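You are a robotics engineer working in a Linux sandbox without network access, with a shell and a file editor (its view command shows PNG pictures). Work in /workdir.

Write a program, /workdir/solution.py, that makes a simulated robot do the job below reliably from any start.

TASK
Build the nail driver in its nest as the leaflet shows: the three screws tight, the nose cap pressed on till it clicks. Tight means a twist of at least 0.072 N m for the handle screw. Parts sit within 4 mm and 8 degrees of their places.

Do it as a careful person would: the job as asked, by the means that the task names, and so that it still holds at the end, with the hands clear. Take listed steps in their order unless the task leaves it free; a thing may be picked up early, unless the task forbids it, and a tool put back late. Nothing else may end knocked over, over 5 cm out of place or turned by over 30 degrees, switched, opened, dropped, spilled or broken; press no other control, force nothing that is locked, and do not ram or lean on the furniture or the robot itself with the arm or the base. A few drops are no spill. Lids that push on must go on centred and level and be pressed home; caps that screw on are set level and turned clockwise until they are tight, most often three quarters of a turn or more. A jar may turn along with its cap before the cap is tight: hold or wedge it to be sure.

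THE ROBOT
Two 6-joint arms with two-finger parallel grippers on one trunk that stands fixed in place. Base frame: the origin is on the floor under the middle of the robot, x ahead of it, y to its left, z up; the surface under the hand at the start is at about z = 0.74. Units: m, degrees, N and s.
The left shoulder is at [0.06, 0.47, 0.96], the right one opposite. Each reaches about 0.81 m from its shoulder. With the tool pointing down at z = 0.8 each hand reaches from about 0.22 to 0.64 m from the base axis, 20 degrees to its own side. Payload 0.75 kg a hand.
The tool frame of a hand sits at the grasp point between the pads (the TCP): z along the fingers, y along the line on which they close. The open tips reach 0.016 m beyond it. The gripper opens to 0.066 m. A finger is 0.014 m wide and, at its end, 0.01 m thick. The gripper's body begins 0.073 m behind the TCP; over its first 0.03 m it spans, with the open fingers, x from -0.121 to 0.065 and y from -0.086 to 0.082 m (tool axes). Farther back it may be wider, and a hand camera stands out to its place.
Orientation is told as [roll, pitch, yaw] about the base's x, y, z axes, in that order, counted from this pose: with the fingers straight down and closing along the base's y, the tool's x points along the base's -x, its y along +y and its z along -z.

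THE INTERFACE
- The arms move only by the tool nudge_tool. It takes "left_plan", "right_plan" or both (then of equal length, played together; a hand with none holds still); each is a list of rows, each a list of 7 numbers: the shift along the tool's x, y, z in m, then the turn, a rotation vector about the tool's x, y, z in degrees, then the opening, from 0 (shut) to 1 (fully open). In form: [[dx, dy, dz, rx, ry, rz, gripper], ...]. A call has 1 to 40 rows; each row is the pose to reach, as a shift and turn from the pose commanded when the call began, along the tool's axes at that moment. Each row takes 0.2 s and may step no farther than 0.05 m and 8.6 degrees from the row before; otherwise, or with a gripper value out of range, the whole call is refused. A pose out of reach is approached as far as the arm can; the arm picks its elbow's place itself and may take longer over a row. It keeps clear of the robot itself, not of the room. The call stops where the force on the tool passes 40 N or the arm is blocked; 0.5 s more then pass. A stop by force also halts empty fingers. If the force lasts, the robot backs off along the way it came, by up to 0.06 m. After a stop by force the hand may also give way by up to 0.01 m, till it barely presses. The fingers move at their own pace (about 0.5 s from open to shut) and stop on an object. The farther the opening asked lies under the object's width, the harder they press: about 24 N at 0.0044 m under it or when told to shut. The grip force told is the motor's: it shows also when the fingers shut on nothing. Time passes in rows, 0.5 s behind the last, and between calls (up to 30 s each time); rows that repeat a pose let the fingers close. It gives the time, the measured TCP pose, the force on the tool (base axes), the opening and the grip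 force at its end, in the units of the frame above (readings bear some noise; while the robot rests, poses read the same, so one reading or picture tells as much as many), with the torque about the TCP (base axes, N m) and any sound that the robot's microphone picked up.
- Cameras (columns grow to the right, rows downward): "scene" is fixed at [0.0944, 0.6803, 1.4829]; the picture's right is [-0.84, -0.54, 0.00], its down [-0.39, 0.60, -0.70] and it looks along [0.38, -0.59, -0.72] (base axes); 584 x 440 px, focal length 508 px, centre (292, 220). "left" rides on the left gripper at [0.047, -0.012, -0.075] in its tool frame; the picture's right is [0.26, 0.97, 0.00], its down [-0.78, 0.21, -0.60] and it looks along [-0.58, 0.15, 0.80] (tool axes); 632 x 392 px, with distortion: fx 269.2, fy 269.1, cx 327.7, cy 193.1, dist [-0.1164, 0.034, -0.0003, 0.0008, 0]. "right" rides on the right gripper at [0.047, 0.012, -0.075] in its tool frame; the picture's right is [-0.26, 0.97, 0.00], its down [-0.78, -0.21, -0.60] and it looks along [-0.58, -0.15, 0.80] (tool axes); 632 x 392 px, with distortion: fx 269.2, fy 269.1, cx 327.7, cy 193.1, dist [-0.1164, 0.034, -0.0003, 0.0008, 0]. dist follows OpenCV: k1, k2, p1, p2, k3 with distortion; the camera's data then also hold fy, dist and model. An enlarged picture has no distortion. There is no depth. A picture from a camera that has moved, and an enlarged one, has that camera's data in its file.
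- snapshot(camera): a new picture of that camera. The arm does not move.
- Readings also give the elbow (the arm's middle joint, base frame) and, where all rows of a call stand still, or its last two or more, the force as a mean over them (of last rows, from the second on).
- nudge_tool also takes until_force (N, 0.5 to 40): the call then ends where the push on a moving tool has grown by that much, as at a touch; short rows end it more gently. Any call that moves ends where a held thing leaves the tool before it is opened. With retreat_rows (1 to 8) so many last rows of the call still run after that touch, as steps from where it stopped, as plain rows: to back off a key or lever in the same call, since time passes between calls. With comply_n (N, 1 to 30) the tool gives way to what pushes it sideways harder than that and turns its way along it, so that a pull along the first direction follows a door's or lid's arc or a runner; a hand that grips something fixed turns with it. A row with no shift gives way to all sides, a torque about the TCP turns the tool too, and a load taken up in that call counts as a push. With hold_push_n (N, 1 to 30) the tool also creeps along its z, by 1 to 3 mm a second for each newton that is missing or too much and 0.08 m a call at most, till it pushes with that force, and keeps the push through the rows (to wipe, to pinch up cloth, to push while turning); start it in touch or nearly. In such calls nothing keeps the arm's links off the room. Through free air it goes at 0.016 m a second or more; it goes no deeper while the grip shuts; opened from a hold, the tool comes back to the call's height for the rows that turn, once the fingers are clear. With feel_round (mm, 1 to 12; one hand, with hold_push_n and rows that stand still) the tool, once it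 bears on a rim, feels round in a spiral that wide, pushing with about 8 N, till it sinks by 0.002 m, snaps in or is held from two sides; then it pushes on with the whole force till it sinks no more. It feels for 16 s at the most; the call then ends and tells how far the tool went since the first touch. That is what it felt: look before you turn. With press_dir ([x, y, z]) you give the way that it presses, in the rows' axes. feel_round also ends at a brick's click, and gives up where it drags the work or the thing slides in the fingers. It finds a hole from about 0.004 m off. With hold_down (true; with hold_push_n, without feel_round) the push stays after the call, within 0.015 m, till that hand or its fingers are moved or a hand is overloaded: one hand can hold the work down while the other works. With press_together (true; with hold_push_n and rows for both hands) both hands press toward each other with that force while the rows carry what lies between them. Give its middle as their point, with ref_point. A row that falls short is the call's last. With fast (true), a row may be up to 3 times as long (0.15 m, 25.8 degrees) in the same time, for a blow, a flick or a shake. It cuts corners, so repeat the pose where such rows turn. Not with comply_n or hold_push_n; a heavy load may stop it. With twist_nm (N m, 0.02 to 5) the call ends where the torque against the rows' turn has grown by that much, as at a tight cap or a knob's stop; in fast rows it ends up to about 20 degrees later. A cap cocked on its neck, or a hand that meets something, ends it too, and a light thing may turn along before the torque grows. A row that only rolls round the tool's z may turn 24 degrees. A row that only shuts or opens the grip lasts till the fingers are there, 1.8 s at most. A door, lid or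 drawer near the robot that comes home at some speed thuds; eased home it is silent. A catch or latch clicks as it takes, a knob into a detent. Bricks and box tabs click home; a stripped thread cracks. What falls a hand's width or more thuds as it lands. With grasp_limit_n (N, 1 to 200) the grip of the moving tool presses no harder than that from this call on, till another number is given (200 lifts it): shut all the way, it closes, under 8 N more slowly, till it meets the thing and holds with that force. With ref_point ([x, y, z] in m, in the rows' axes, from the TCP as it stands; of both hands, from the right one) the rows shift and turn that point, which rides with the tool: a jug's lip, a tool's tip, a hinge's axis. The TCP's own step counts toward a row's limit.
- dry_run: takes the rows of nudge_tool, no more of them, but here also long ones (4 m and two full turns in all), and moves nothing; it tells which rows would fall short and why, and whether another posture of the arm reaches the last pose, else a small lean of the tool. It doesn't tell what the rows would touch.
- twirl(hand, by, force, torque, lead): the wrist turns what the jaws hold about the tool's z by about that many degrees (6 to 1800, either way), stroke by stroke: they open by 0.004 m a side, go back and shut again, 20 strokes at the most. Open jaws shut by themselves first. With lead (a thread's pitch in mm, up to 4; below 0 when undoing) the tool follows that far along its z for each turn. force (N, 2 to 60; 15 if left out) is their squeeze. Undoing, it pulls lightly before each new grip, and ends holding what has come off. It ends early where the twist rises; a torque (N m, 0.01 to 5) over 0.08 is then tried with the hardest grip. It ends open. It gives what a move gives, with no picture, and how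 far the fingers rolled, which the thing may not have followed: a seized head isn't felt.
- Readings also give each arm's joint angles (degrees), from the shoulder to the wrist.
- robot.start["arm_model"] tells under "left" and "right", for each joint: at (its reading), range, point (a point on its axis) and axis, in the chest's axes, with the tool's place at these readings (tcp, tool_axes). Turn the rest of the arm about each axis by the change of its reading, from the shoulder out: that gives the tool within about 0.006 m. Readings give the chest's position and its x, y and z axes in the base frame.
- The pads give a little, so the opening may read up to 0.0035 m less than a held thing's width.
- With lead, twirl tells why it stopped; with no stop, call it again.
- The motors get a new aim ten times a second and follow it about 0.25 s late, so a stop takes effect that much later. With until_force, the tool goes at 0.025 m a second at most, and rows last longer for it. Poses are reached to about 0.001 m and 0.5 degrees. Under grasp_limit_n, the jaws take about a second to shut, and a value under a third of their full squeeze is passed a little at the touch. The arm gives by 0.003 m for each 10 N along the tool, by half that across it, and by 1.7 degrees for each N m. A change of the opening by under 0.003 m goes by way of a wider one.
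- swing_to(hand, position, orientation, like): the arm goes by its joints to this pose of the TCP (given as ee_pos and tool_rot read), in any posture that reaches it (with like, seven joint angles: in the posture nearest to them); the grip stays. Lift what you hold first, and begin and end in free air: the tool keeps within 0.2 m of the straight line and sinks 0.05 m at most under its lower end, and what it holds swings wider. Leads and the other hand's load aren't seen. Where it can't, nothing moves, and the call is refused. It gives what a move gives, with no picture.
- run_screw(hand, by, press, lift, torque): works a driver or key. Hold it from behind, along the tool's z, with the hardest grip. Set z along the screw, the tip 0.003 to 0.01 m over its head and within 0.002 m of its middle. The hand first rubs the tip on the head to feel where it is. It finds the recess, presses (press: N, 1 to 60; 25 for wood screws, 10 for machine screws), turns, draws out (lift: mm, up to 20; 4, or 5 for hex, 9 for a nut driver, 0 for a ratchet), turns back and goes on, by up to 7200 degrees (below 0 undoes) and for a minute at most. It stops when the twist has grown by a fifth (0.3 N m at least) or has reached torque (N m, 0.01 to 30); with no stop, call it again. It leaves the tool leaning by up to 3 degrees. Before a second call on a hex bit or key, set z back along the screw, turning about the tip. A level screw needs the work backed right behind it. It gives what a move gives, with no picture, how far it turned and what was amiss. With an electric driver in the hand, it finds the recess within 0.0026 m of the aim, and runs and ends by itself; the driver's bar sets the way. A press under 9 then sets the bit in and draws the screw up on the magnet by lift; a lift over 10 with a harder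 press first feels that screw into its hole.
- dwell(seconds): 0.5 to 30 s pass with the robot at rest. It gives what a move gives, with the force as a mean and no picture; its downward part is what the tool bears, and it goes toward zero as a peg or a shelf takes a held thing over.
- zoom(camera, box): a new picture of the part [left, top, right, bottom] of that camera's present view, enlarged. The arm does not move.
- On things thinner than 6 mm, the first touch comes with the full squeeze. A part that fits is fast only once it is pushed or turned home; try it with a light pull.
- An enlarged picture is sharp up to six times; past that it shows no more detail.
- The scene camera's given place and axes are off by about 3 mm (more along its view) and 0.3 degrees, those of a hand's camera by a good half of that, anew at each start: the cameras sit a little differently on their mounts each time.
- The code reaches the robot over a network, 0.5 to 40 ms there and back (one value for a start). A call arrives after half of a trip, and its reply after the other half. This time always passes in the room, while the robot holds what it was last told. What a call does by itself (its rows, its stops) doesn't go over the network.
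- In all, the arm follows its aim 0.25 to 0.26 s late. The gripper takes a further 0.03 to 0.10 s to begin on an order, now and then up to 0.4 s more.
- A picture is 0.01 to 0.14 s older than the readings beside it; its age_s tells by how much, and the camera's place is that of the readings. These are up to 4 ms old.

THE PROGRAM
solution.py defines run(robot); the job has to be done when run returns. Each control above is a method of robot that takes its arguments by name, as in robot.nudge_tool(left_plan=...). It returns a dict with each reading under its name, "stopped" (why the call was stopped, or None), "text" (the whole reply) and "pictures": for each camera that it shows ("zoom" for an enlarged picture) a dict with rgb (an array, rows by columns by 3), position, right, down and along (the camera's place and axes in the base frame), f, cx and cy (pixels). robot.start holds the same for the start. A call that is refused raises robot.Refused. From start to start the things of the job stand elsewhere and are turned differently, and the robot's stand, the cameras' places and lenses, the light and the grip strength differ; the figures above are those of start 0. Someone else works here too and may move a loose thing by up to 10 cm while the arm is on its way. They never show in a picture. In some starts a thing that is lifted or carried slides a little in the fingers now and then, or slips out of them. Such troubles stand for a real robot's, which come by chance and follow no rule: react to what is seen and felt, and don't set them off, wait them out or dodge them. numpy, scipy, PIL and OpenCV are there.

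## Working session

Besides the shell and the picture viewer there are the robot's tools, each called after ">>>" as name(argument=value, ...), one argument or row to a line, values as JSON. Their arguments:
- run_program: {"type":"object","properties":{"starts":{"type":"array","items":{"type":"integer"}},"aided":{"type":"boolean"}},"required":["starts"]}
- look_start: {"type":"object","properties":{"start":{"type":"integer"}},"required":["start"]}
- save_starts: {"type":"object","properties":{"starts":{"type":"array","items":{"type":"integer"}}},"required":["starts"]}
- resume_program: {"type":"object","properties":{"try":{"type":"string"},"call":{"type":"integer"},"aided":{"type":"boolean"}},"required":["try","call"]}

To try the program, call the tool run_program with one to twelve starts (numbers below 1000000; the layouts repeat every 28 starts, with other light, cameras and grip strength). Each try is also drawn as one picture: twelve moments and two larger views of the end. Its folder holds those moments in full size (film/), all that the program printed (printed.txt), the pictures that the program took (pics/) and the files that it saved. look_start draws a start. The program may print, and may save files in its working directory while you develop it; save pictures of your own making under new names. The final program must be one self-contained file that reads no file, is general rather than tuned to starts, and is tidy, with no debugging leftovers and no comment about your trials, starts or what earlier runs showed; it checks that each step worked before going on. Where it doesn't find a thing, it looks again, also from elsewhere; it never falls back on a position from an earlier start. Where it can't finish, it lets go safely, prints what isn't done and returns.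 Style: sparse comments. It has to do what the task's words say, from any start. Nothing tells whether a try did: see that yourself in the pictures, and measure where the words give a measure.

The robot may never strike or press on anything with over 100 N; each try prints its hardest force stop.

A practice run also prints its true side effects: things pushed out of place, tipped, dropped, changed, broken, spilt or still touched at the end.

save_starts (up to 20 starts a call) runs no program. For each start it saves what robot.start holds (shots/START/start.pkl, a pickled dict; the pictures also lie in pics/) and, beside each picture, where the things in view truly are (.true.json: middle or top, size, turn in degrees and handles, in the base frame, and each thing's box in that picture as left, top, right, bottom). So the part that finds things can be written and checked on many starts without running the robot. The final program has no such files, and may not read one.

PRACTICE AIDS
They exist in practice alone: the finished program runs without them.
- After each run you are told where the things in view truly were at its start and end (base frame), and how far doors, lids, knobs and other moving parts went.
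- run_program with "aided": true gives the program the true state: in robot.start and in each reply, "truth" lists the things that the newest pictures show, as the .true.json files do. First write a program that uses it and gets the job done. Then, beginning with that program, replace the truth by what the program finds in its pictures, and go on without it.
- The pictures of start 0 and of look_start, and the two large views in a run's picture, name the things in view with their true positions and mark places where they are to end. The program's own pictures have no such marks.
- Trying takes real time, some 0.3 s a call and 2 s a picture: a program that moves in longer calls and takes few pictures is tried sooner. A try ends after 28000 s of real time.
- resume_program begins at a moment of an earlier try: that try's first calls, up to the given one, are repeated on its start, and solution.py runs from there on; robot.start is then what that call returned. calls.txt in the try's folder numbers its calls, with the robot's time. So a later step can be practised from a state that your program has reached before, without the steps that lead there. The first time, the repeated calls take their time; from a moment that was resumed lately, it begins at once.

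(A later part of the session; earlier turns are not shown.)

View /tmp/m.png

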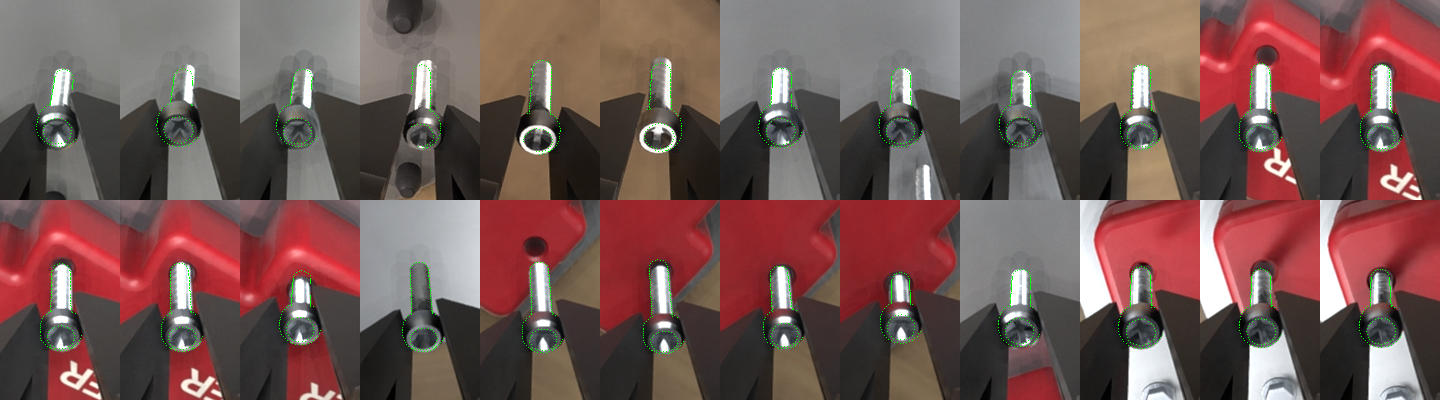

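```bash
cd /workdir; grep -v '\^\^\|~~~\|CHECKPOINT\|inspect\|fingers' runs/031_start58/log.txt | sed 's/  */ /g; s/\[ /[/g; s/\(\.[0-9]\)[0-9]/\1/g; s/array//g' | cut -d' ' -f1,3- | cut -c1-100 | awk '{k=$2; if(k=="align"){n++; if(n>1) next} else if (k!="step") n=0; print}' | sed -n '8,200p' | grep -v '^[0-9]* \(lifted\|over right\|sight\)' | head -120
```

```text
112 TRUTH [([0.34, -0.04, 0.7], 0, -95.0), ([0.33, -0.2, 0.74], 0, 97.0), ([0.36, -0.11, 0.76], 1, 1
118 PLAN pegged half ('left', 0.8, 6, 0.0, ([0., 0., -1.]), ([0., 0., -1.]))
125 pick miss [0.6 -0.0 -1.1] width 31.8
138 align [1.2 0.3 0.2] [0.8 0.9] [-0.0 -0.0 0.1 -0.0 -0.0 0. ]
148 step [0.3 -0.0 0.6 ] high -0.8 -0.4 [0.8 0.9] [-0.0 0.0 0.0 -0.0 0.0 0. ]
151 step [0.3 0.2 0.0] high -0.2 0.1 [0.7 0.9] [0.0 -0. -0.0 0.0 -0.0 0.0]
155 check pegged half 0.9 [-0.8 -0.0 1.2 1.0 0.2 0.1]
156 check pegged half 0.9 [-0.4 -0.1 -0.3 -0.0 -0.0 0.0]
157 TRUTH [([0.39, -0.0, 0.77], 0, -90.0)]
157 PLAN tube ('right', 0.0, 6, 0.0, ([0. , 0.0, -1. ]), ([0., 0., -1.]))
164 pick miss [-0.3 0.0 -0.1] width 16.1
165 STOP stopped in row 7 (right hand): the held thing left the tool; the commanded pose is now the 
right_joint [30.7, 49.0, 0.0, 62.1, -1.4, 64.3, 138.5]
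right_elbow: -0.387, 1.102]
right allow a turn about the tool's z of: [30.0, -310.0]
chest [0.003, -0.002, 0.902]
chest [[1.0, 0.0, 0.0], [0.0, 1.0, 0.0], [0.0, 0.0, 1.0]]
stopped row 7 (right hand): the held thing left the tool; the commanded pose is now the measured one
166 LOST tube [([0.51, -0.22, 0.72], 90, -17.0)]
166 FIND tube [542.6 -188.7 804.3]
215 PLAN tube ('right', 0.0, 6, 0.0, ([0. , 0.0, -1. ]), ([0., 0., -1.]))
220 pick miss [-0.7 0.3 0.2] width 16.1
226 over left [0.5 0.7] [-0.1 0.0 -3.3 0. 0.3 0.3]
230 align [-1.6 1.2 0.8] [0.4 0.5] [0.1 -0.0 1.4 0.1 0.2 -0.2]
241 step [-0.2 0.2 -0.6] high 0.6 0.7 [0.3 0.4] [0.2 -0.3 0.1 -0.1 0.0 -0.2]
245 check tube 0.5 [-0.7 -2.3 0.3 0.0 1.0 0.5]
246 check tube 0.4 [-0.8 -2.0 0.2 0.9 1.0 0.6]
247 TRUTH [([0.41, -0.17, 0.73], 90, -2.0)]
247 PLAN buffer ('right', 0.8, 6, 3.0, ([0.0, 0. , -1. ]), ([0.0, 0. , -1. ]))
254 pick miss [0.4 -0.4 1.5] width 20.8
260 over left [0.6 0.3] [-0.0 -0.0 0.0 -0.0 1.6 -0.3]
267 align [0.5 -0.6 2.3] [0.6 0.3] [0.0 0.0 0.0 0. -0.5 0.1]
274 step [-0.2 -0.1 -0.6] high 0.6 0.8 [0.6 0.1] [0.1 0.0 -0.4 -0. -0.7 0.0]
277 step [-0.1 -0.9 -1.0] high 0.8 1.3 [0.6 0.3] [0.1 0.0 -0.4 0.0 -1.4 -0.0]
280 step [-0.8 -0.5 0.8] high -0.9 -0.7 [0.6 0.5 ] [-0.1 -0.0 0.3 0.0 0.7 -0.0]
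284 check buffer 0.7 [-0.0 -0.4 -0.1 0.0 0.4 0.1]
285 check buffer 0.9 [0.0 -0.4 -0.1 -0.2 -0.5 0.0]
286 TRUTH [([0.41, -0.0, 0.72], 90, 0.0)]
286 PLAN ram ('right', 0.0, 6, 0.1, ([-0.0, 0. , -1. ]), ([-0.0, 0. , -1. ]))
291 pick miss [-0.5 -0.4 -0.2] width 16.9
297 over left [0.8 0.5] [-0.2 -0.1 -0. 0. 1.6 -0.0]
303 align [-0.6 0.4 -0.1] [0.7 0.6] [0.1 0.0 0.1 0.0 1.2 0.0]
306 step [1.1 -0.3 -2.1] high 2.0 2.2 [0.7 0.6] [0.2 0.0 -0.1 0.0 0.1 -0.1]
309 step [1.0 0.1 -2.5 ] high 1.4 3.7 [0.7 0.8] [0.7 0.1 -0.3 0.1 -2.2 0.4]
324 step [1.0 -0.2 -3.6] high 3.6 3.7 [0.8 0.7] [0.0 -0.0 -0.3 0.0 -0.0 0.4]
332 step [0.4 -0.4 -2.5] high 2.5 2.5 [0.7 0.8] [-0.1 -0.0 0.1 -0.0 0.1 0.3 ]
335 step [2.5 0.1 -2.4] high 2.4 2.5 [0.7 0.9] [0.2 -0.0 -0.3 0.0 0.1 0.0]
339 check ram 0.7 [-0.7 -0.6 -2.0 0.3 0.0 1.1]
340 check ram 0.8 [-0.0 -0.8 -0.3 0.6 -2.8 1.0]
341 TRUTH [([0.42, -0.03, 0.73], 90, 0.0)]
341 PLAN ram spring ('right', 0.2, 6, 0.9, ([0., 0., -1.]), ([0., 0., -1.]))
346 pick miss [0.7 0.3 0.2] width 17.1
352 over left [0.7 0.7] [0.1 -0.1 0.7 -0.1 -5.0 -0.3]
359 align [-2.1 0.3 1.2] [0.6 0.8] [-0.2 -0.0 0.2 -0.0 1.8 -0.0]
369 step [0.6 0.0 1.1] high -2.3 -0.0 [0.5 0.7] [0.1 -0.0 -0.0 -0.0 3.6 -0.1 ]
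372 step [-0.1 0.5 -2.7] high 2.7 2.8 [0.6 0.5] [0.0 -0.0 -0.0 -0.0 -0.3 -0. ]
376 check ram spring 0.7 [0.3 -0.3 0.1 -0.0 0.0 0.0]
377 check ram spring 1.0 [0.6 -0.4 -0.6 -0.0 0.2 0.0]
378 TRUTH [([0.43, -0.08, 0.73], 90, 180.0)]
378 PLAN button spring ('right', 0.5, 6, 2.0, ([-0.0, 0. , -1. ]), ([-0.0, 0. , -1. ]))
386 pick miss [-1.0 -0.0 3.0] width 8.0
392 over left [0.6 0.3] [0.2 -0.1 -0.0 -0.0 8.1 -0.0]
397 align [-1.0 0.2 1.2] [0.6 0.6] [0.0 0.0 -0. 0.0 -3.9 -0.0]
403 step [-1.1 0.6 0.9] high -1.5 -0.5 [0.5 0.2] [0.0 0.0 0.0 0.0 -4. -0.0]
407 check button spring 0.7 [0.6 -0.2 -0.0 0.0 0.0 -0.0]
408 check button spring 0.7 [0.7 -0.1 0.2 0.0 0.6 -0.0]
409 TRUTH [([0.32, -0.08, 0.72], 90, 0.0)]
409 PLAN button ('left', 0.2, 6, 0.0, ([0.1, 0. , -0.9]), ([0.1, 0. , -0.9]))
412 LOST button [([0.47, 0.28, 0.77], 0, 101.0)]
412 FIND button [545.7 254.0 747. ]
429 PLAN button ('left', 0.2, 6, 0.0, ([0.1, 0. , -0.9]), ([0.1, 0. , -0.9]))
435 pick miss [-0.4 -0.3 -1.6] width 18.8
448 align [-0.1 0.3 -0.5] [0.7 0.4] [0.1 -0.0 -0.3 -0.2 -0.3 -0.5]
451 step [-0.1 0.5 2.6] high -2.9 -2.3 [0.6 0.5] [-0.1 0.1 0.0 0.2 -1.1 0.4]
454 step [-0.1 -1.4 0.2] high -0.4 -0.0 [0.8 0.5] [0.1 -0.0 -0.2 0.0 -0.1 -0.3]
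457 step [-1.7 -1.0 -5.9] high 5.2 6.8 [0.8 0.4] [-0.2 -0.1 -0.2 0.1 -4.2 0.0]
466 step [-0.7 -1.5 -1.2] high 1.2 1.3 [0.8 0.5] [-0.0 -0.1 0.0 -0.0 -0.0 -0.0]
469 step [-0.4 -1.7 0.7 ] high -0.7 -0.6 [0.8 0.6] [-0.0 -0.0 0.1 0.0 -0.2 -0.1]
472 step [-1.9 -1.0 -6.2] high 6.0 6.5 [0.7 0.5] [-0.1 0.0 -0.1 -0.2 -1.4 -0. ]
479 step [0.4 1.1 0.1] high -0.6 0.2 [0.7 0.6] [0.3 -0.1 0.0 0.6 0.4 0.1]
482 step [0.8 0.4 1.7] high -2.5 -1.0 [0.7 0.5] [-0.2 0.0 0.3 -0.1 -2.2 -0.4]
485 step [0.9 -0.8 -1.4] high 1.3 1.6 [0.7 0.4] [-0.0 -0.0 -0.0 -0.0 0.4 0.0]
489 check button 0.7 [-0.9 0. -0.8 -2.3 -2.0 0.6]
490 check button 0.5 [-0.9 0.3 -0.5 -0.3 -2.4 0.3 ]
491 TRUTH [([0.33, -0.07, 0.73], 0, -90.0)]
491 PLAN drilled half ('left', 0.8, 6, 0.0, ([0., 0., -1.]), ([0., 0., -1.]))
502 pick miss [-0.3 -0.2 0.1] width 31.5
512 align [0.9 -1.7 0.0] [0.6 0.8] [1.3 -0.3 0.0 0.0 -0.5 0.1]
525 step [-0.4 -0.3 -4.1] high 2.7 5.8 [0.6 0.7 ] [0.7 0.2 -1.5 -0.2 0.8 0.5]
542 step [0.0 0.0 1.6] high -3.2 -0.2 [0.6 0.6] [-0.6 0.1 0.6 0.1 -0.5 -0.4]
545 step [0.2 1.1 -1.1] high -1.0 3.4 [0.6 0.6] [0.3 -0.1 0.3 -0.3 1.1 0.6 ]
563 step [0.4 1.5 1.0] high -1.4 -0.6 [0.7 0.6] [-0.4 0.0 1. -0.6 0.1 0.0]
566 step [-1.1 -1.0 -4.2] high 3.0 5.6 [0.6 0.7] [0.7 -0.2 -0.0 0.3 0.6 0.3]
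590 step [-0.3 0.5 1.3] high -1.4 -1.2 [0.5 0.6] [0.0 -0.0 0.1 -0.0 0.0 0.0]
593 step [-0.9 0.8 -5.3] high 4.9 6.0 [0.6 0.7] [0.0 0.2 -0.8 0.2 0.4 -0.1]
610 step [0.2 0.9 -0.3] high -0.1 0.8 [0.6 0.6] [-0.0 -0.1 0.1 -0.1 -0.3 -0.1 ]
613 step [-0.8 0.2 -5.6] high 2.5 9.1 [0.7 0.6] [0.6 -0.1 0.1 -0.3 1.8 0.2]
620 step [0.3 -0.0 0.2] high -0.5 0.1 [0.6 0.6] [0.1 -0.1 0.4 -0.1 0.4 0.3]
623 step [-0.4 -0.2 -0.6] high -1.1 2.3 [0.7 0.6] [-0.4 0.1 -0.0 -0.0 -1.0 -0.5]
626 step [-0.5 0.2 -1.5] high -0.0 3.1 [0.6 0.6] [0.3 0.2 -0.0 -0. 1.1 0.5]
634 step [-1.4 -0.0 -3.6] high 3.5 3.8 [0.7 0.7] [0.0 -0.0 0.0 -0.0 0.2 -0.2]
643 step [-0.1 2.0 1.7] high -2.4 -0.6 [0.7 0.7] [0.3 0.0 0.3 0.2 1.0 0.2]
646 step [0.7 -0.0 -2.1] high 2.1 2.3 [0.7 0.7] [-0.3 0.0 0.5 -0.1 0.1 -0.1]
649 step [-0.5 -0.2 -0.1] high 0.1 0.3 [0.7 0.6] [-0.0 0.1 0.3 0.1 0.0 -0.2 ]
653 check drilled half 0.8 [0.2 -0.2 -0.2 0.2 -0.3 -0.0]
654 check drilled half 0.6 [0.4 0.1 -0.2 0.1 -0.4 -0.2]
655 TRUTH [([0.3, -0.0, 0.72], 0, -90.0)]
655 PLAN screw ('right', 0.9, 6, 3.7, ([-0.0, 0. , -1. ]), ([-0.0, 0. , -1. ]))
663 pick miss [0.7 0.4 0.0] width 8.2
669 over left [0.8 0.7] [-0.1 -0.7 -0.2 -0.4 2.3 0.0]
676 align [-0.4 0.7 0.7] [0.8 0.7] [-0.1 -0.0 0.2 -0.1 0.1 0.0]
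683 step [-0.1 -0.0 -1.5] high 1.4 1.8 [0.8 0.8] [0.1 0.1 0.0 0.4 2.2 -0.0]
686 step [0.4 -1.3 0.1] high -0.2 -0.1 [0.8 0.5] [-0.0 -0.0 0.0 -0.0 -0.1 -0. ]
690 check screw 0.5 [-1.2 1.9 1.4 -0.7 -0.9 0.0]
691 check screw 0.4 [-1.2 1.9 1.4 -0.7 -0.9 0.0]
692 TRUTH [([0.34, -0.04, 0.7], 0, -95.0), ([0.34, -0.17, 0.74], 0, 140.0), ([0.36, -0.13, 0.7], 0, 
692 PLAN screw ('right', 1.2, 6, 4.0, ([-0.1, 0. , -0.9]), ([-0.1, 0. , -0.9]))
698 pick miss [0.2 0.1 -0.8] width 8.1
704 over left [0.8 0.7] [1.0 0.1 -2.1 0.1 -0.1 -0.1]
709 align [-0.4 0.3 1.0] [0.8 0.8] [0.5 0.2 -1.0 0.0 -0.6 0.0]
```

```bash
cd /workdir; ls; wc -l src/* tools/*
```

```text
__pycache__
pics
runs
shots
solution.py
src
start0
tools
    89 src/a_geom.py
   149 src/b_shape.py
   167 src/c_view.py
   221 src/d_arm.py
   159 src/e_parts.py
   290 src/f_bench.py
   199 src/g_survey.py
   121 src/h_search.py
    60 src/i_plan.py
   167 src/j_hands.py
    25 src/kin0.py
   115 src/m_job.py
     3 tools/brief.sh
     2 tools/build.sh
    54 tools/dev.py
     4 tools/ed.py
    46 tools/harness.py
    21 tools/kin.py
    32 tools/lay.py
     4 tools/main_dev.py
    14 tools/mont.py
    29 tools/sdev.py
    11 tools/vdev.py
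    36 tools/viz.py
  2018 total
```

```bash
cd /workdir; cat src/a_geom.py src/b_shape.py src/c_view.py
```

```text
"""Builds the nail driver in its nest, guided by the hand cameras."""
import itertools
from collections import namedtuple
from contextlib import contextmanager

import cv2
import numpy as np
from scipy.optimize import least_squares
from scipy.spatial import ConvexHull, cKDTree
from scipy.spatial.transform import Rotation

MM = 0.001
DEG = np.pi / 180
TABLE = 0.74
PLATE = 0.006
X, Y, Z = np.eye(3)
inv = np.linalg.inv
norm = np.linalg.norm


class Failed(Exception):
    """A step did not work."""


# ---------------------------------------------------------------- geometry

def rot(v):
    return cv2.Rodrigues(np.asarray(v, float))[0]


def rotvec(R):
    return Rotation.from_matrix(R).as_rotvec()


def frame(R=np.eye(3), p=(0, 0, 0)):
    T = np.eye(4)
    T[:3, :3], T[:3, 3] = R, p
    return T


def shift(x=0.0, y=0.0, z=0.0):
    """A shift given in mm."""
    return frame(p=np.array([x, y, z]) * MM)


def turn(axis, degrees):
    return frame(rot(np.asarray(axis) * degrees * DEG))


def flat(x, y, z, yaw):
    return frame(rot(Z * yaw), (x, y, z))


def twist(d):
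    return frame(rot(d[3:]), d[:3])


def untwist(T):
    return np.r_[T[:3, 3], rotvec(T[:3, :3])]


def apply(T, P):
    return np.asarray(P) @ T[:3, :3].T + T[:3, 3]


def unit(v):
    return v / np.sqrt(np.sum(v * v, axis=-1, keepdims=True) + 1e-24)


def heading(T):
    return np.arctan2(T[1, 0], T[0, 0])


def angle(a, b):
    return np.arccos(np.clip(unit(a) @ unit(b), -1, 1)) / DEG


def spread(move, tilt):
    """Covariance of a pose from its deviations in mm and degrees."""
    return np.diag(np.r_[np.ones(3) * move * MM, np.ones(3) * tilt * DEG] ** 2 + 1e-14)


def carried(T, cov):
    """The covariance of a pose's error, as felt in a frame T that rides with it."""
    R, A = T[:3, :3].T, np.zeros((6, 6))
    A[:3, :3] = A[3:, 3:] = R
    A[:3, 3:] = R @ np.cross(np.eye(3), T[:3, 3]).T
    return A @ cov @ A.T


# ---------------------------------------------------------------- shapes (in mm)

# How a thing's edge shows: weights on log RGB that fall on going outward, and on any contrast where that fails.
ANY, LIGHT, DARK = (0, 0, 0, .5), (.3, .5, .2, 0), (-.3, -.5, -.2, 0)
BLACK, STEEL, METAL = (-1.7, -.25, 1.45, 0), (-1.3, 0, .7, 0), (-1.5, 0, 1.5, .5)
GREY, GOLD, RED, GREEN = (-1.5, 0, 1.5, 0), (.6, .4, -1, 0), (1, -.7, -.3, 0), (-1, 1, 0, 0)
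WOOD, PAD = (.8, .4, -.6, 0), (.3, -.8, .2, 0)


class Solid:
    """A convex body."""

    def __init__(self, corners, look=None):
        self.corners = np.asarray(corners, float) * MM
        self.planes = np.unique(ConvexHull(self.corners).equations.round(7), axis=0)
        self.look, self.centre = look, self.corners.mean(axis=0)
        self.radius = norm(self.corners - self.centre, axis=1).max() + MM

    def hides(self, eye, P, margin):
        sight, centre = P - eye, self.centre - eye
        aside = centre @ centre - (sight @ centre) ** 2 / np.einsum('ij,ij->i', sight, sight)
        near = aside < (self.radius + margin) ** 2
        if near.any():
            normals, offsets = self.planes[:, :3], self.planes[:, 3] - margin
            start, slope = normals @ eye + offsets, sight[near] @ normals.T + 1e-15
            t = -start / slope
            near[near] = np.where(slope < 0, t, 0).max(axis=1) < np.where(slope > 0, t, 1).min(axis=1, initial=1)
        return near

    def cloud(self, step):
        points = [self.corners]
        for a, b, c in self.corners[ConvexHull(self.corners).simplices]:
            n = int(max(norm(b - a), norm(c - a), norm(c - b)) / step) + 1
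            u, v = np.array(np.triu_indices(n + 1))[..., None] / n
            points.append(a + u * (b - a) + (1 - v) * (c - a))
        points = np.vstack(points)
        return points[np.unique(np.round(points / (0.7 * step)), axis=0, return_index=True)[1]]

    def top(self, T, xy):
        """The height of the body at T over these places; 0 beside it."""
        normals = self.planes[:, :3] @ T[:3, :3].T
        rise = np.where(abs(normals[:, 2]) < 1e-6, 1e-6, normals[:, 2])
        z = (normals @ T[:3, 3] - self.planes[:, 3] - xy @ normals[:, :2].T) / rise
        upper = z[..., rise > 0].min(axis=-1)
        return upper * (upper >= z[..., rise < 0].max(axis=-1))


class Rim:
    """An edge line; it runs anticlockwise round its face, seen from outside."""

    def __init__(self, points, facing=Z, look=ANY, closed=True):
        points = np.asarray(points, float) * MM
        self.points = np.vstack([points, points[:1]]) if closed else points
        self.facing, self.look = np.asarray(facing, float), look


class Shape:
    """Solids, of which the first `surfaces` may bear other things, with more edge lines and with hollows.

    Detail finer than `grain`, such as a spring's coils, is not modelled.
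    """

    def __init__(self, solids, rims=(), hollows=(), surfaces=0, grain=0.0):
        self.solids, self.rims, self.hollows = list(solids), list(rims), list(hollows)
        self.surfaces, self.grain = surfaces, grain * MM
        self.corners = np.vstack([s.corners for s in self.solids])
        self.middle = (self.corners.min(axis=0) + self.corners.max(axis=0)) / 2
        self.members = [(self, np.eye(4))]

    def hides(self, eye, P, margin):
        return np.any([s.hides(eye, P, margin) for s in self.solids], axis=0)

    def cloud(self, step):
        """Points on the solids' surfaces, about `step` mm apart."""
        return np.vstack([s.cloud(step * MM) for s in self.solids])

    def edges(self, T, step):
        """Visible edge points, their directions and looks, with the shape at T before a camera."""
        eye = inv(T)[:3, 3]
        rows = [np.zeros((0, 10))]
        rows += [dotted(r.points, r.look, step) for r in self.rims if (eye - r.points[0]) @ r.facing > 0]
        for s in self.solids:
            seen = apply(T, s.corners)
            if s.look and seen[:, 2].min() > 0.01:
                ring = cv2.convexHull(np.float32(seen[:, :2] / seen[:, 2:]), clockwise=True, returnPoints=False)[:, 0]
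                line = dotted(s.corners[np.append(ring, ring[0])], s.look, step)
                for other in self.solids:
                    if other is not s and other.look == s.look and norm(other.centre - s.centre) < other.radius + s.radius:
                        line = line[~other.hides(eye, 2 * line[:, :3] - eye, -0.2 * MM)]
                rows.append(line)
        rows = np.vstack(rows)
        return rows[~self.hides(eye, rows[:, :3], -0.2 * MM)]


class Group:
    """Shapes that are looked for together, from (shape, pose) pairs."""

    def __init__(self, members):
        self.members, self.grain = members, 0.0
        self.corners = np.vstack([apply(T, shape.corners) for shape, T in members])
        self.middle = self.corners.mean(axis=0)


def dotted(line, look, step):
    parts = np.diff(line, axis=0)
    ends = np.cumsum(norm(parts, axis=1))
    at = np.arange(step / 2, ends[-1], step)
    k = np.searchsorted(ends, at)
    along = unit(parts[k])
    return np.hstack([line[k + 1] - along * (ends[k] - at)[:, None], along, np.tile(look, (len(at), 1))])


def circle(centre, radius, axis=Z, n=24):
    a = np.arange(n)[:, None] * 2 * np.pi / n
    u = unit(np.cross(axis, (0.6, 0.8, 0.01)))
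    return np.asarray(centre) + radius * (np.cos(a) * u + np.sin(a) * np.cross(axis, u))


def lathe(profile, look=None, axis=X, at=(0, 0, 0)):
    return Solid(np.vstack([circle(at + s * axis, r, axis) for s, r in profile]), look)


def block(xs, ys, zs, look=None):
    return Solid(list(itertools.product(xs, ys, zs)), look)


def slab(xs, ys, zs, radii, bevels, look):
    """A block with rounded upright edges and bevels below and above."""
    def ring(inset, z):
        (x0, x1), (y0, y1) = np.array([xs, ys]) + (inset, -inset)
        return level(rounded(np.c_[(x0, x1, x1, x0), (y0, y0, y1, y1), radii]), z)
    return Solid(np.vstack([ring(bevels[0], zs[0]), ring(0, zs[0] + bevels[0]),
                            ring(0, zs[1] - bevels[1]), ring(bevels[1], zs[1])]), look)


def level(points, z):
    return np.c_[points, np.full(len(points), z)]


def rounded(corners):
    """An outline from (x, y, corner radius) rows."""
    corners, out = np.array(corners, float), []
    for before, (*at, r), after in zip(np.roll(corners, 1, 0), corners, np.roll(corners, -1, 0)):
        u, v = unit(before[:2] - at), unit(after[:2] - at)
        for a in np.linspace(0, np.pi / 2, 6 if r else 1):
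            out.append(at + r * (u * (1 - np.sin(a)) + v * (1 - np.cos(a))))
    return np.array(out)


# ---------------------------------------------------------------- pictures

def agreement(fall, looks):
    """How well the falls of log RGB (points, colours, rows, columns) across edge points agree with their looks."""
    shown = np.einsum('ncvu,nc->nvu', fall, np.float32(looks[:, :3]))
    shown, plain = shown / (abs(shown) + 0.08), looks[:, 3] > 0
    contrast = np.sqrt(np.einsum('ncvu,ncvu->nvu', fall[plain], fall[plain]))
    shown[plain] += contrast / (contrast + 0.16) * (1 - np.maximum(shown[plain], 0))
    return shown


class View:
    """An undistorted picture, the camera's believed pose and what is known to block its sight."""

    def __init__(self, picture, pose, blockers=()):
        self.rgb = np.ascontiguousarray(picture['rgb'])
        self.soft = cv2.GaussianBlur(self.rgb.astype(np.float32), (0, 0), 0.7) + 10
        self.f, self.centre = picture['f'], np.array([picture['cx'], picture['cy']]) - 0.5
        self.size = np.array(self.rgb.shape[1::-1])
        self.pose = pose
        self.blockers = []
        for shape, T in blockers:
            uv = self.project(apply(T, shape.corners))
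            self.blockers.append((shape, inv(T) @ pose, uv.min(axis=0) - 5, uv.max(axis=0) + 5))

    def pixels(self, P):
        """Pixels of points given in the camera's frame."""
        return self.centre + self.f * P[..., :2] / np.maximum(P[..., 2:], 1e-3)

    def project(self, P):
        return self.pixels(apply(inv(self.pose), P))

    def on_level(self, pixel, z):
        ray = np.r_[(pixel - self.centre) / self.f, 1] @ self.pose[:3, :3].T
        return self.pose[:3, 3] + ray * (z - self.pose[2, 3]) / ray[2]

    def sample(self, pixels):
        pixels = np.float32(pixels)
        return cv2.remap(self.soft, pixels[..., 0], pixels[..., 1], cv2.INTER_LINEAR, borderMode=cv2.BORDER_REPLICATE)

    def free(self, P, subject=None):
        """Which points of the camera's frame are in the picture and not hidden by anything but the subject."""
        uv = self.pixels(P)
        ok = (P[:, 2] > 0.02) & (uv > 2).all(axis=1) & (uv < self.size - 3).all(axis=1)
        for shape, back, low, high in self.blockers:
            behind = ok & (uv > low).all(axis=1) & (uv < high).all(axis=1)
            if shape is not subject and behind.any():
                nearer = P[behind] - 5 * MM * unit(P[behind])
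                ok[behind] = ~shape.hides(back[:3, 3], apply(back, nearer), 0.7 * MM)
        return ok

    def edges(self, shape, T, gap=5):
        """Edge points of the shape at T (camera's frame), their pixels, outward normals and looks."""
        step, rows = gap * np.clip(apply(T, shape.corners)[:, 2].mean(), 0.07, 3) / self.f, []
        for member, M in shape.members:
            line = member.edges(T @ M, step)
            line = line[self.free(apply(T @ M, line[:, :3]), member)]
            rows.append(np.c_[apply(M, line[:, :3]), line[:, 3:6] @ M[:3, :3].T, line[:, 6:]])
        rows = np.vstack(rows)
        uv = self.pixels(apply(T, rows[:, :3]))
        along = unit(self.pixels(apply(T, rows[:, :3] + 1e-4 * rows[:, 3:6])) - uv)
        return rows[:, :3], uv, np.c_[-along[:, 1], along[:, 0]], rows[:, 6:]

    def strength(self, uv, normals, looks, offsets):
        """How well an edge shows at each offset along each normal."""
        at = uv[:, None] + offsets[..., None] * normals[:, None]
        inner, outer = self.sample(at - normals[:, None]), self.sample(at + normals[:, None])
        fall, light = np.log(inner / outer), (inner + outer).sum(axis=2)
        shown, plain = np.einsum('nkc,nc->nk', fall, looks[:, :3]), looks[:, 3:]
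        shown = np.where((shown.max(axis=1, keepdims=True) < 0.09) & (plain > 0), plain * norm(fall, axis=2), shown)
        return shown * light / light.mean(axis=1, keepdims=True)

    def fit(self, shape, pose, cov, reach=8, start=None):
        """Fits the shape's edges, with `pose` and `cov` as the prior.

        Gives the pose, its covariance and the share of the edges that were found.
        """
        prior, weight = inv(self.pose) @ pose, inv(cov)
        T = prior if start is None else inv(self.pose) @ start
        for wide in np.geomspace(reach, 2.5, 6):
            P, uv, normals, looks = self.edges(shape, T)
            if len(P) < 8:
                return pose, cov, 0.0
            offsets = np.arange(-np.ceil(wide) - 1, np.ceil(wide) + 1.1, 0.5)
            s = self.strength(uv, normals, looks, offsets)
            before, peak, after = s[:, :-2], s[:, 1:-1], s[:, 2:]
            merit = np.sqrt(np.maximum(peak, 0)) * (peak >= before) * (peak > after)
            pick = np.arange(len(P)), np.argmax(merit * np.exp(-(offsets[1:-1] / wide) ** 2), axis=1)
            bend = np.maximum(2 * peak[pick] - before[pick] - after[pick], 1e-6)
            found = offsets[1:-1][pick[1]] + np.clip(0.25 * (after[pick] - before[pick]) / bend, -.5, .5)
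            trust = np.clip((merit[pick] ** 2 - 0.02) / 0.08, 0, 1)
            goal = uv + found[:, None] * normals
            for _ in range(4):
                seen = apply(T, P)
                miss = np.sum((goal - self.pixels(seen)) * normals, axis=1)
                slope = np.c_[normals, -np.sum(normals * seen[:, :2], axis=1) / seen[:, 2]] * self.f / seen[:, 2:]
                slope = slope @ T[:3, :3]
                J = np.c_[slope, np.cross(P, slope)]
                w = trust / (1 + (miss / (0.3 * wide)) ** 2) ** 2 / max(2.0, len(P) / 60)
                info = weight + J.T @ (w[:, None] * J)
                T = T @ twist(np.linalg.solve(info, J.T @ (w * miss) - weight @ untwist(inv(prior) @ T)))
        return self.pose @ T, inv(info), float(np.mean(trust * (abs(miss) < 1.3)))

    def search(self, shape, poses, reach):
        """Slides each pose across the picture by up to `reach` pixels; gives the best one and where it slid to."""
        blur = max(1.0, reach / 14)
        n = int(reach / blur)
        corners = np.clip(self.project(np.vstack([apply(T, shape.corners) for T in poses])), 0, self.size)
        near = 1 - 0.1 * np.sum((np.mgrid[-n:n + 1, -n:n + 1] / max(n, 1)) ** 2, axis=0)
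        low = np.int32(np.clip(corners.min(axis=0) - reach - 4, 0, self.size - 8 * blur))
        high = np.int32(np.clip(corners.max(axis=0) + reach + 4, low + 8 * blur, self.size))
        crop = self.soft[low[1]:high[1], low[0]:high[0]]
        small = cv2.GaussianBlur(np.log(cv2.resize(crop, None, fx=1 / blur, fy=1 / blur, interpolation=cv2.INTER_AREA)), (0, 0), 0.8)
        slopes = np.array([cv2.split(cv2.Sobel(small, -1, *d, ksize=1, scale=-0.5)) for d in ((1, 0), (0, 1))])
        slopes = np.pad(slopes, [(0, 0)] * 2 + [(n + 1, n + 2)] * 2)
        windows = np.lib.stride_tricks.sliding_window_view(slopes, (2 * n + 1,) * 2, (2, 3))
        results, gap = [], max(2.5 * blur, np.ptp(corners, axis=0).max() / 50)
        for pose in poses:
            T = inv(self.pose) @ pose
            P, uv, normals, looks = self.edges(shape, T, gap)
            u, v = (np.int32((uv - low + 0.5) / blur) + 1).T
            fall = np.einsum('dcnvu,nd->ncvu', windows[:, :, v, u], np.float32(normals))
            score = agreement(fall, looks).sum(axis=0) * near
            v, u = np.unravel_index(np.argmax(score), score.shape)
            T[:2, 3] += np.array([u - n, v - n]) * blur * (apply(T, P)[:, 2].mean() if len(P) else 0) / self.f
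            results.append((score.max() / (len(uv) + 10), pose, self.pose @ T))
        return max(results, key=lambda r: r[0])[1:]

    def sees(self, shape, pose):
        """The share of the shape's edges that are in sight."""
        T = inv(self.pose) @ pose
        if not self.free(apply(T, shape.corners), shape).any():
            return 0.0
        rows = shape.edges(T, np.ptp(shape.corners) / 20)
        return self.free(apply(T, rows[:, :3]), shape).sum() / max(len(rows), 1)

    def track(self, shape, poses, cov, reach):
        """Finds the shape within `reach` mm of one of these poses."""
        T = inv(self.pose) @ poses[0]
        depths = apply(T, self.edges(shape, T, 12)[0])[:, 2]
        depth = max(depths.mean() if len(depths) else 0.2, 0.05)
        view = self.shrunk(5 * depth / (shape.grain * self.f)) if shape.grain * self.f > 5 * depth else self
        pixels = reach * MM * view.f / depth
        pose, start = view.search(shape, poses, pixels)
        return view.fit(shape, pose, cov, max(5, pixels / 8), start)

    def shrunk(self, scale):
        rgb = cv2.resize(self.rgb, None, fx=scale, fy=scale, interpolation=cv2.INTER_AREA)
        cx, cy = (self.centre + 0.5) * scale
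        return View(dict(rgb=rgb, f=self.f * scale, cx=cx, cy=cy), self.pose,
                    [(shape, self.pose @ inv(back)) for shape, back, _, _ in self.blockers])

    def covered(self, solids):
        """The pixels that (solid, pose before the camera) pairs cover."""
        mask = np.zeros(self.rgb.shape[:2], np.float32)
        for solid, T in solids:
            seen = apply(T, solid.corners)
            if seen[:, 2].max() > 0.02:
                seen[:, 2] = np.maximum(seen[:, 2], 0.01)
                cv2.fillConvexPoly(mask, cv2.convexHull(np.int32(self.pixels(seen))), 1)
        return mask

    def clear(self):
        """The pixels that show nothing known, bare surfaces aside."""
        known = [(solid, inv(back)) for shape, back, _, _ in self.blockers for solid in shape.solids[shape.surfaces:]]
        return 1 - cv2.dilate(self.covered(known), np.ones((7, 7)))
```

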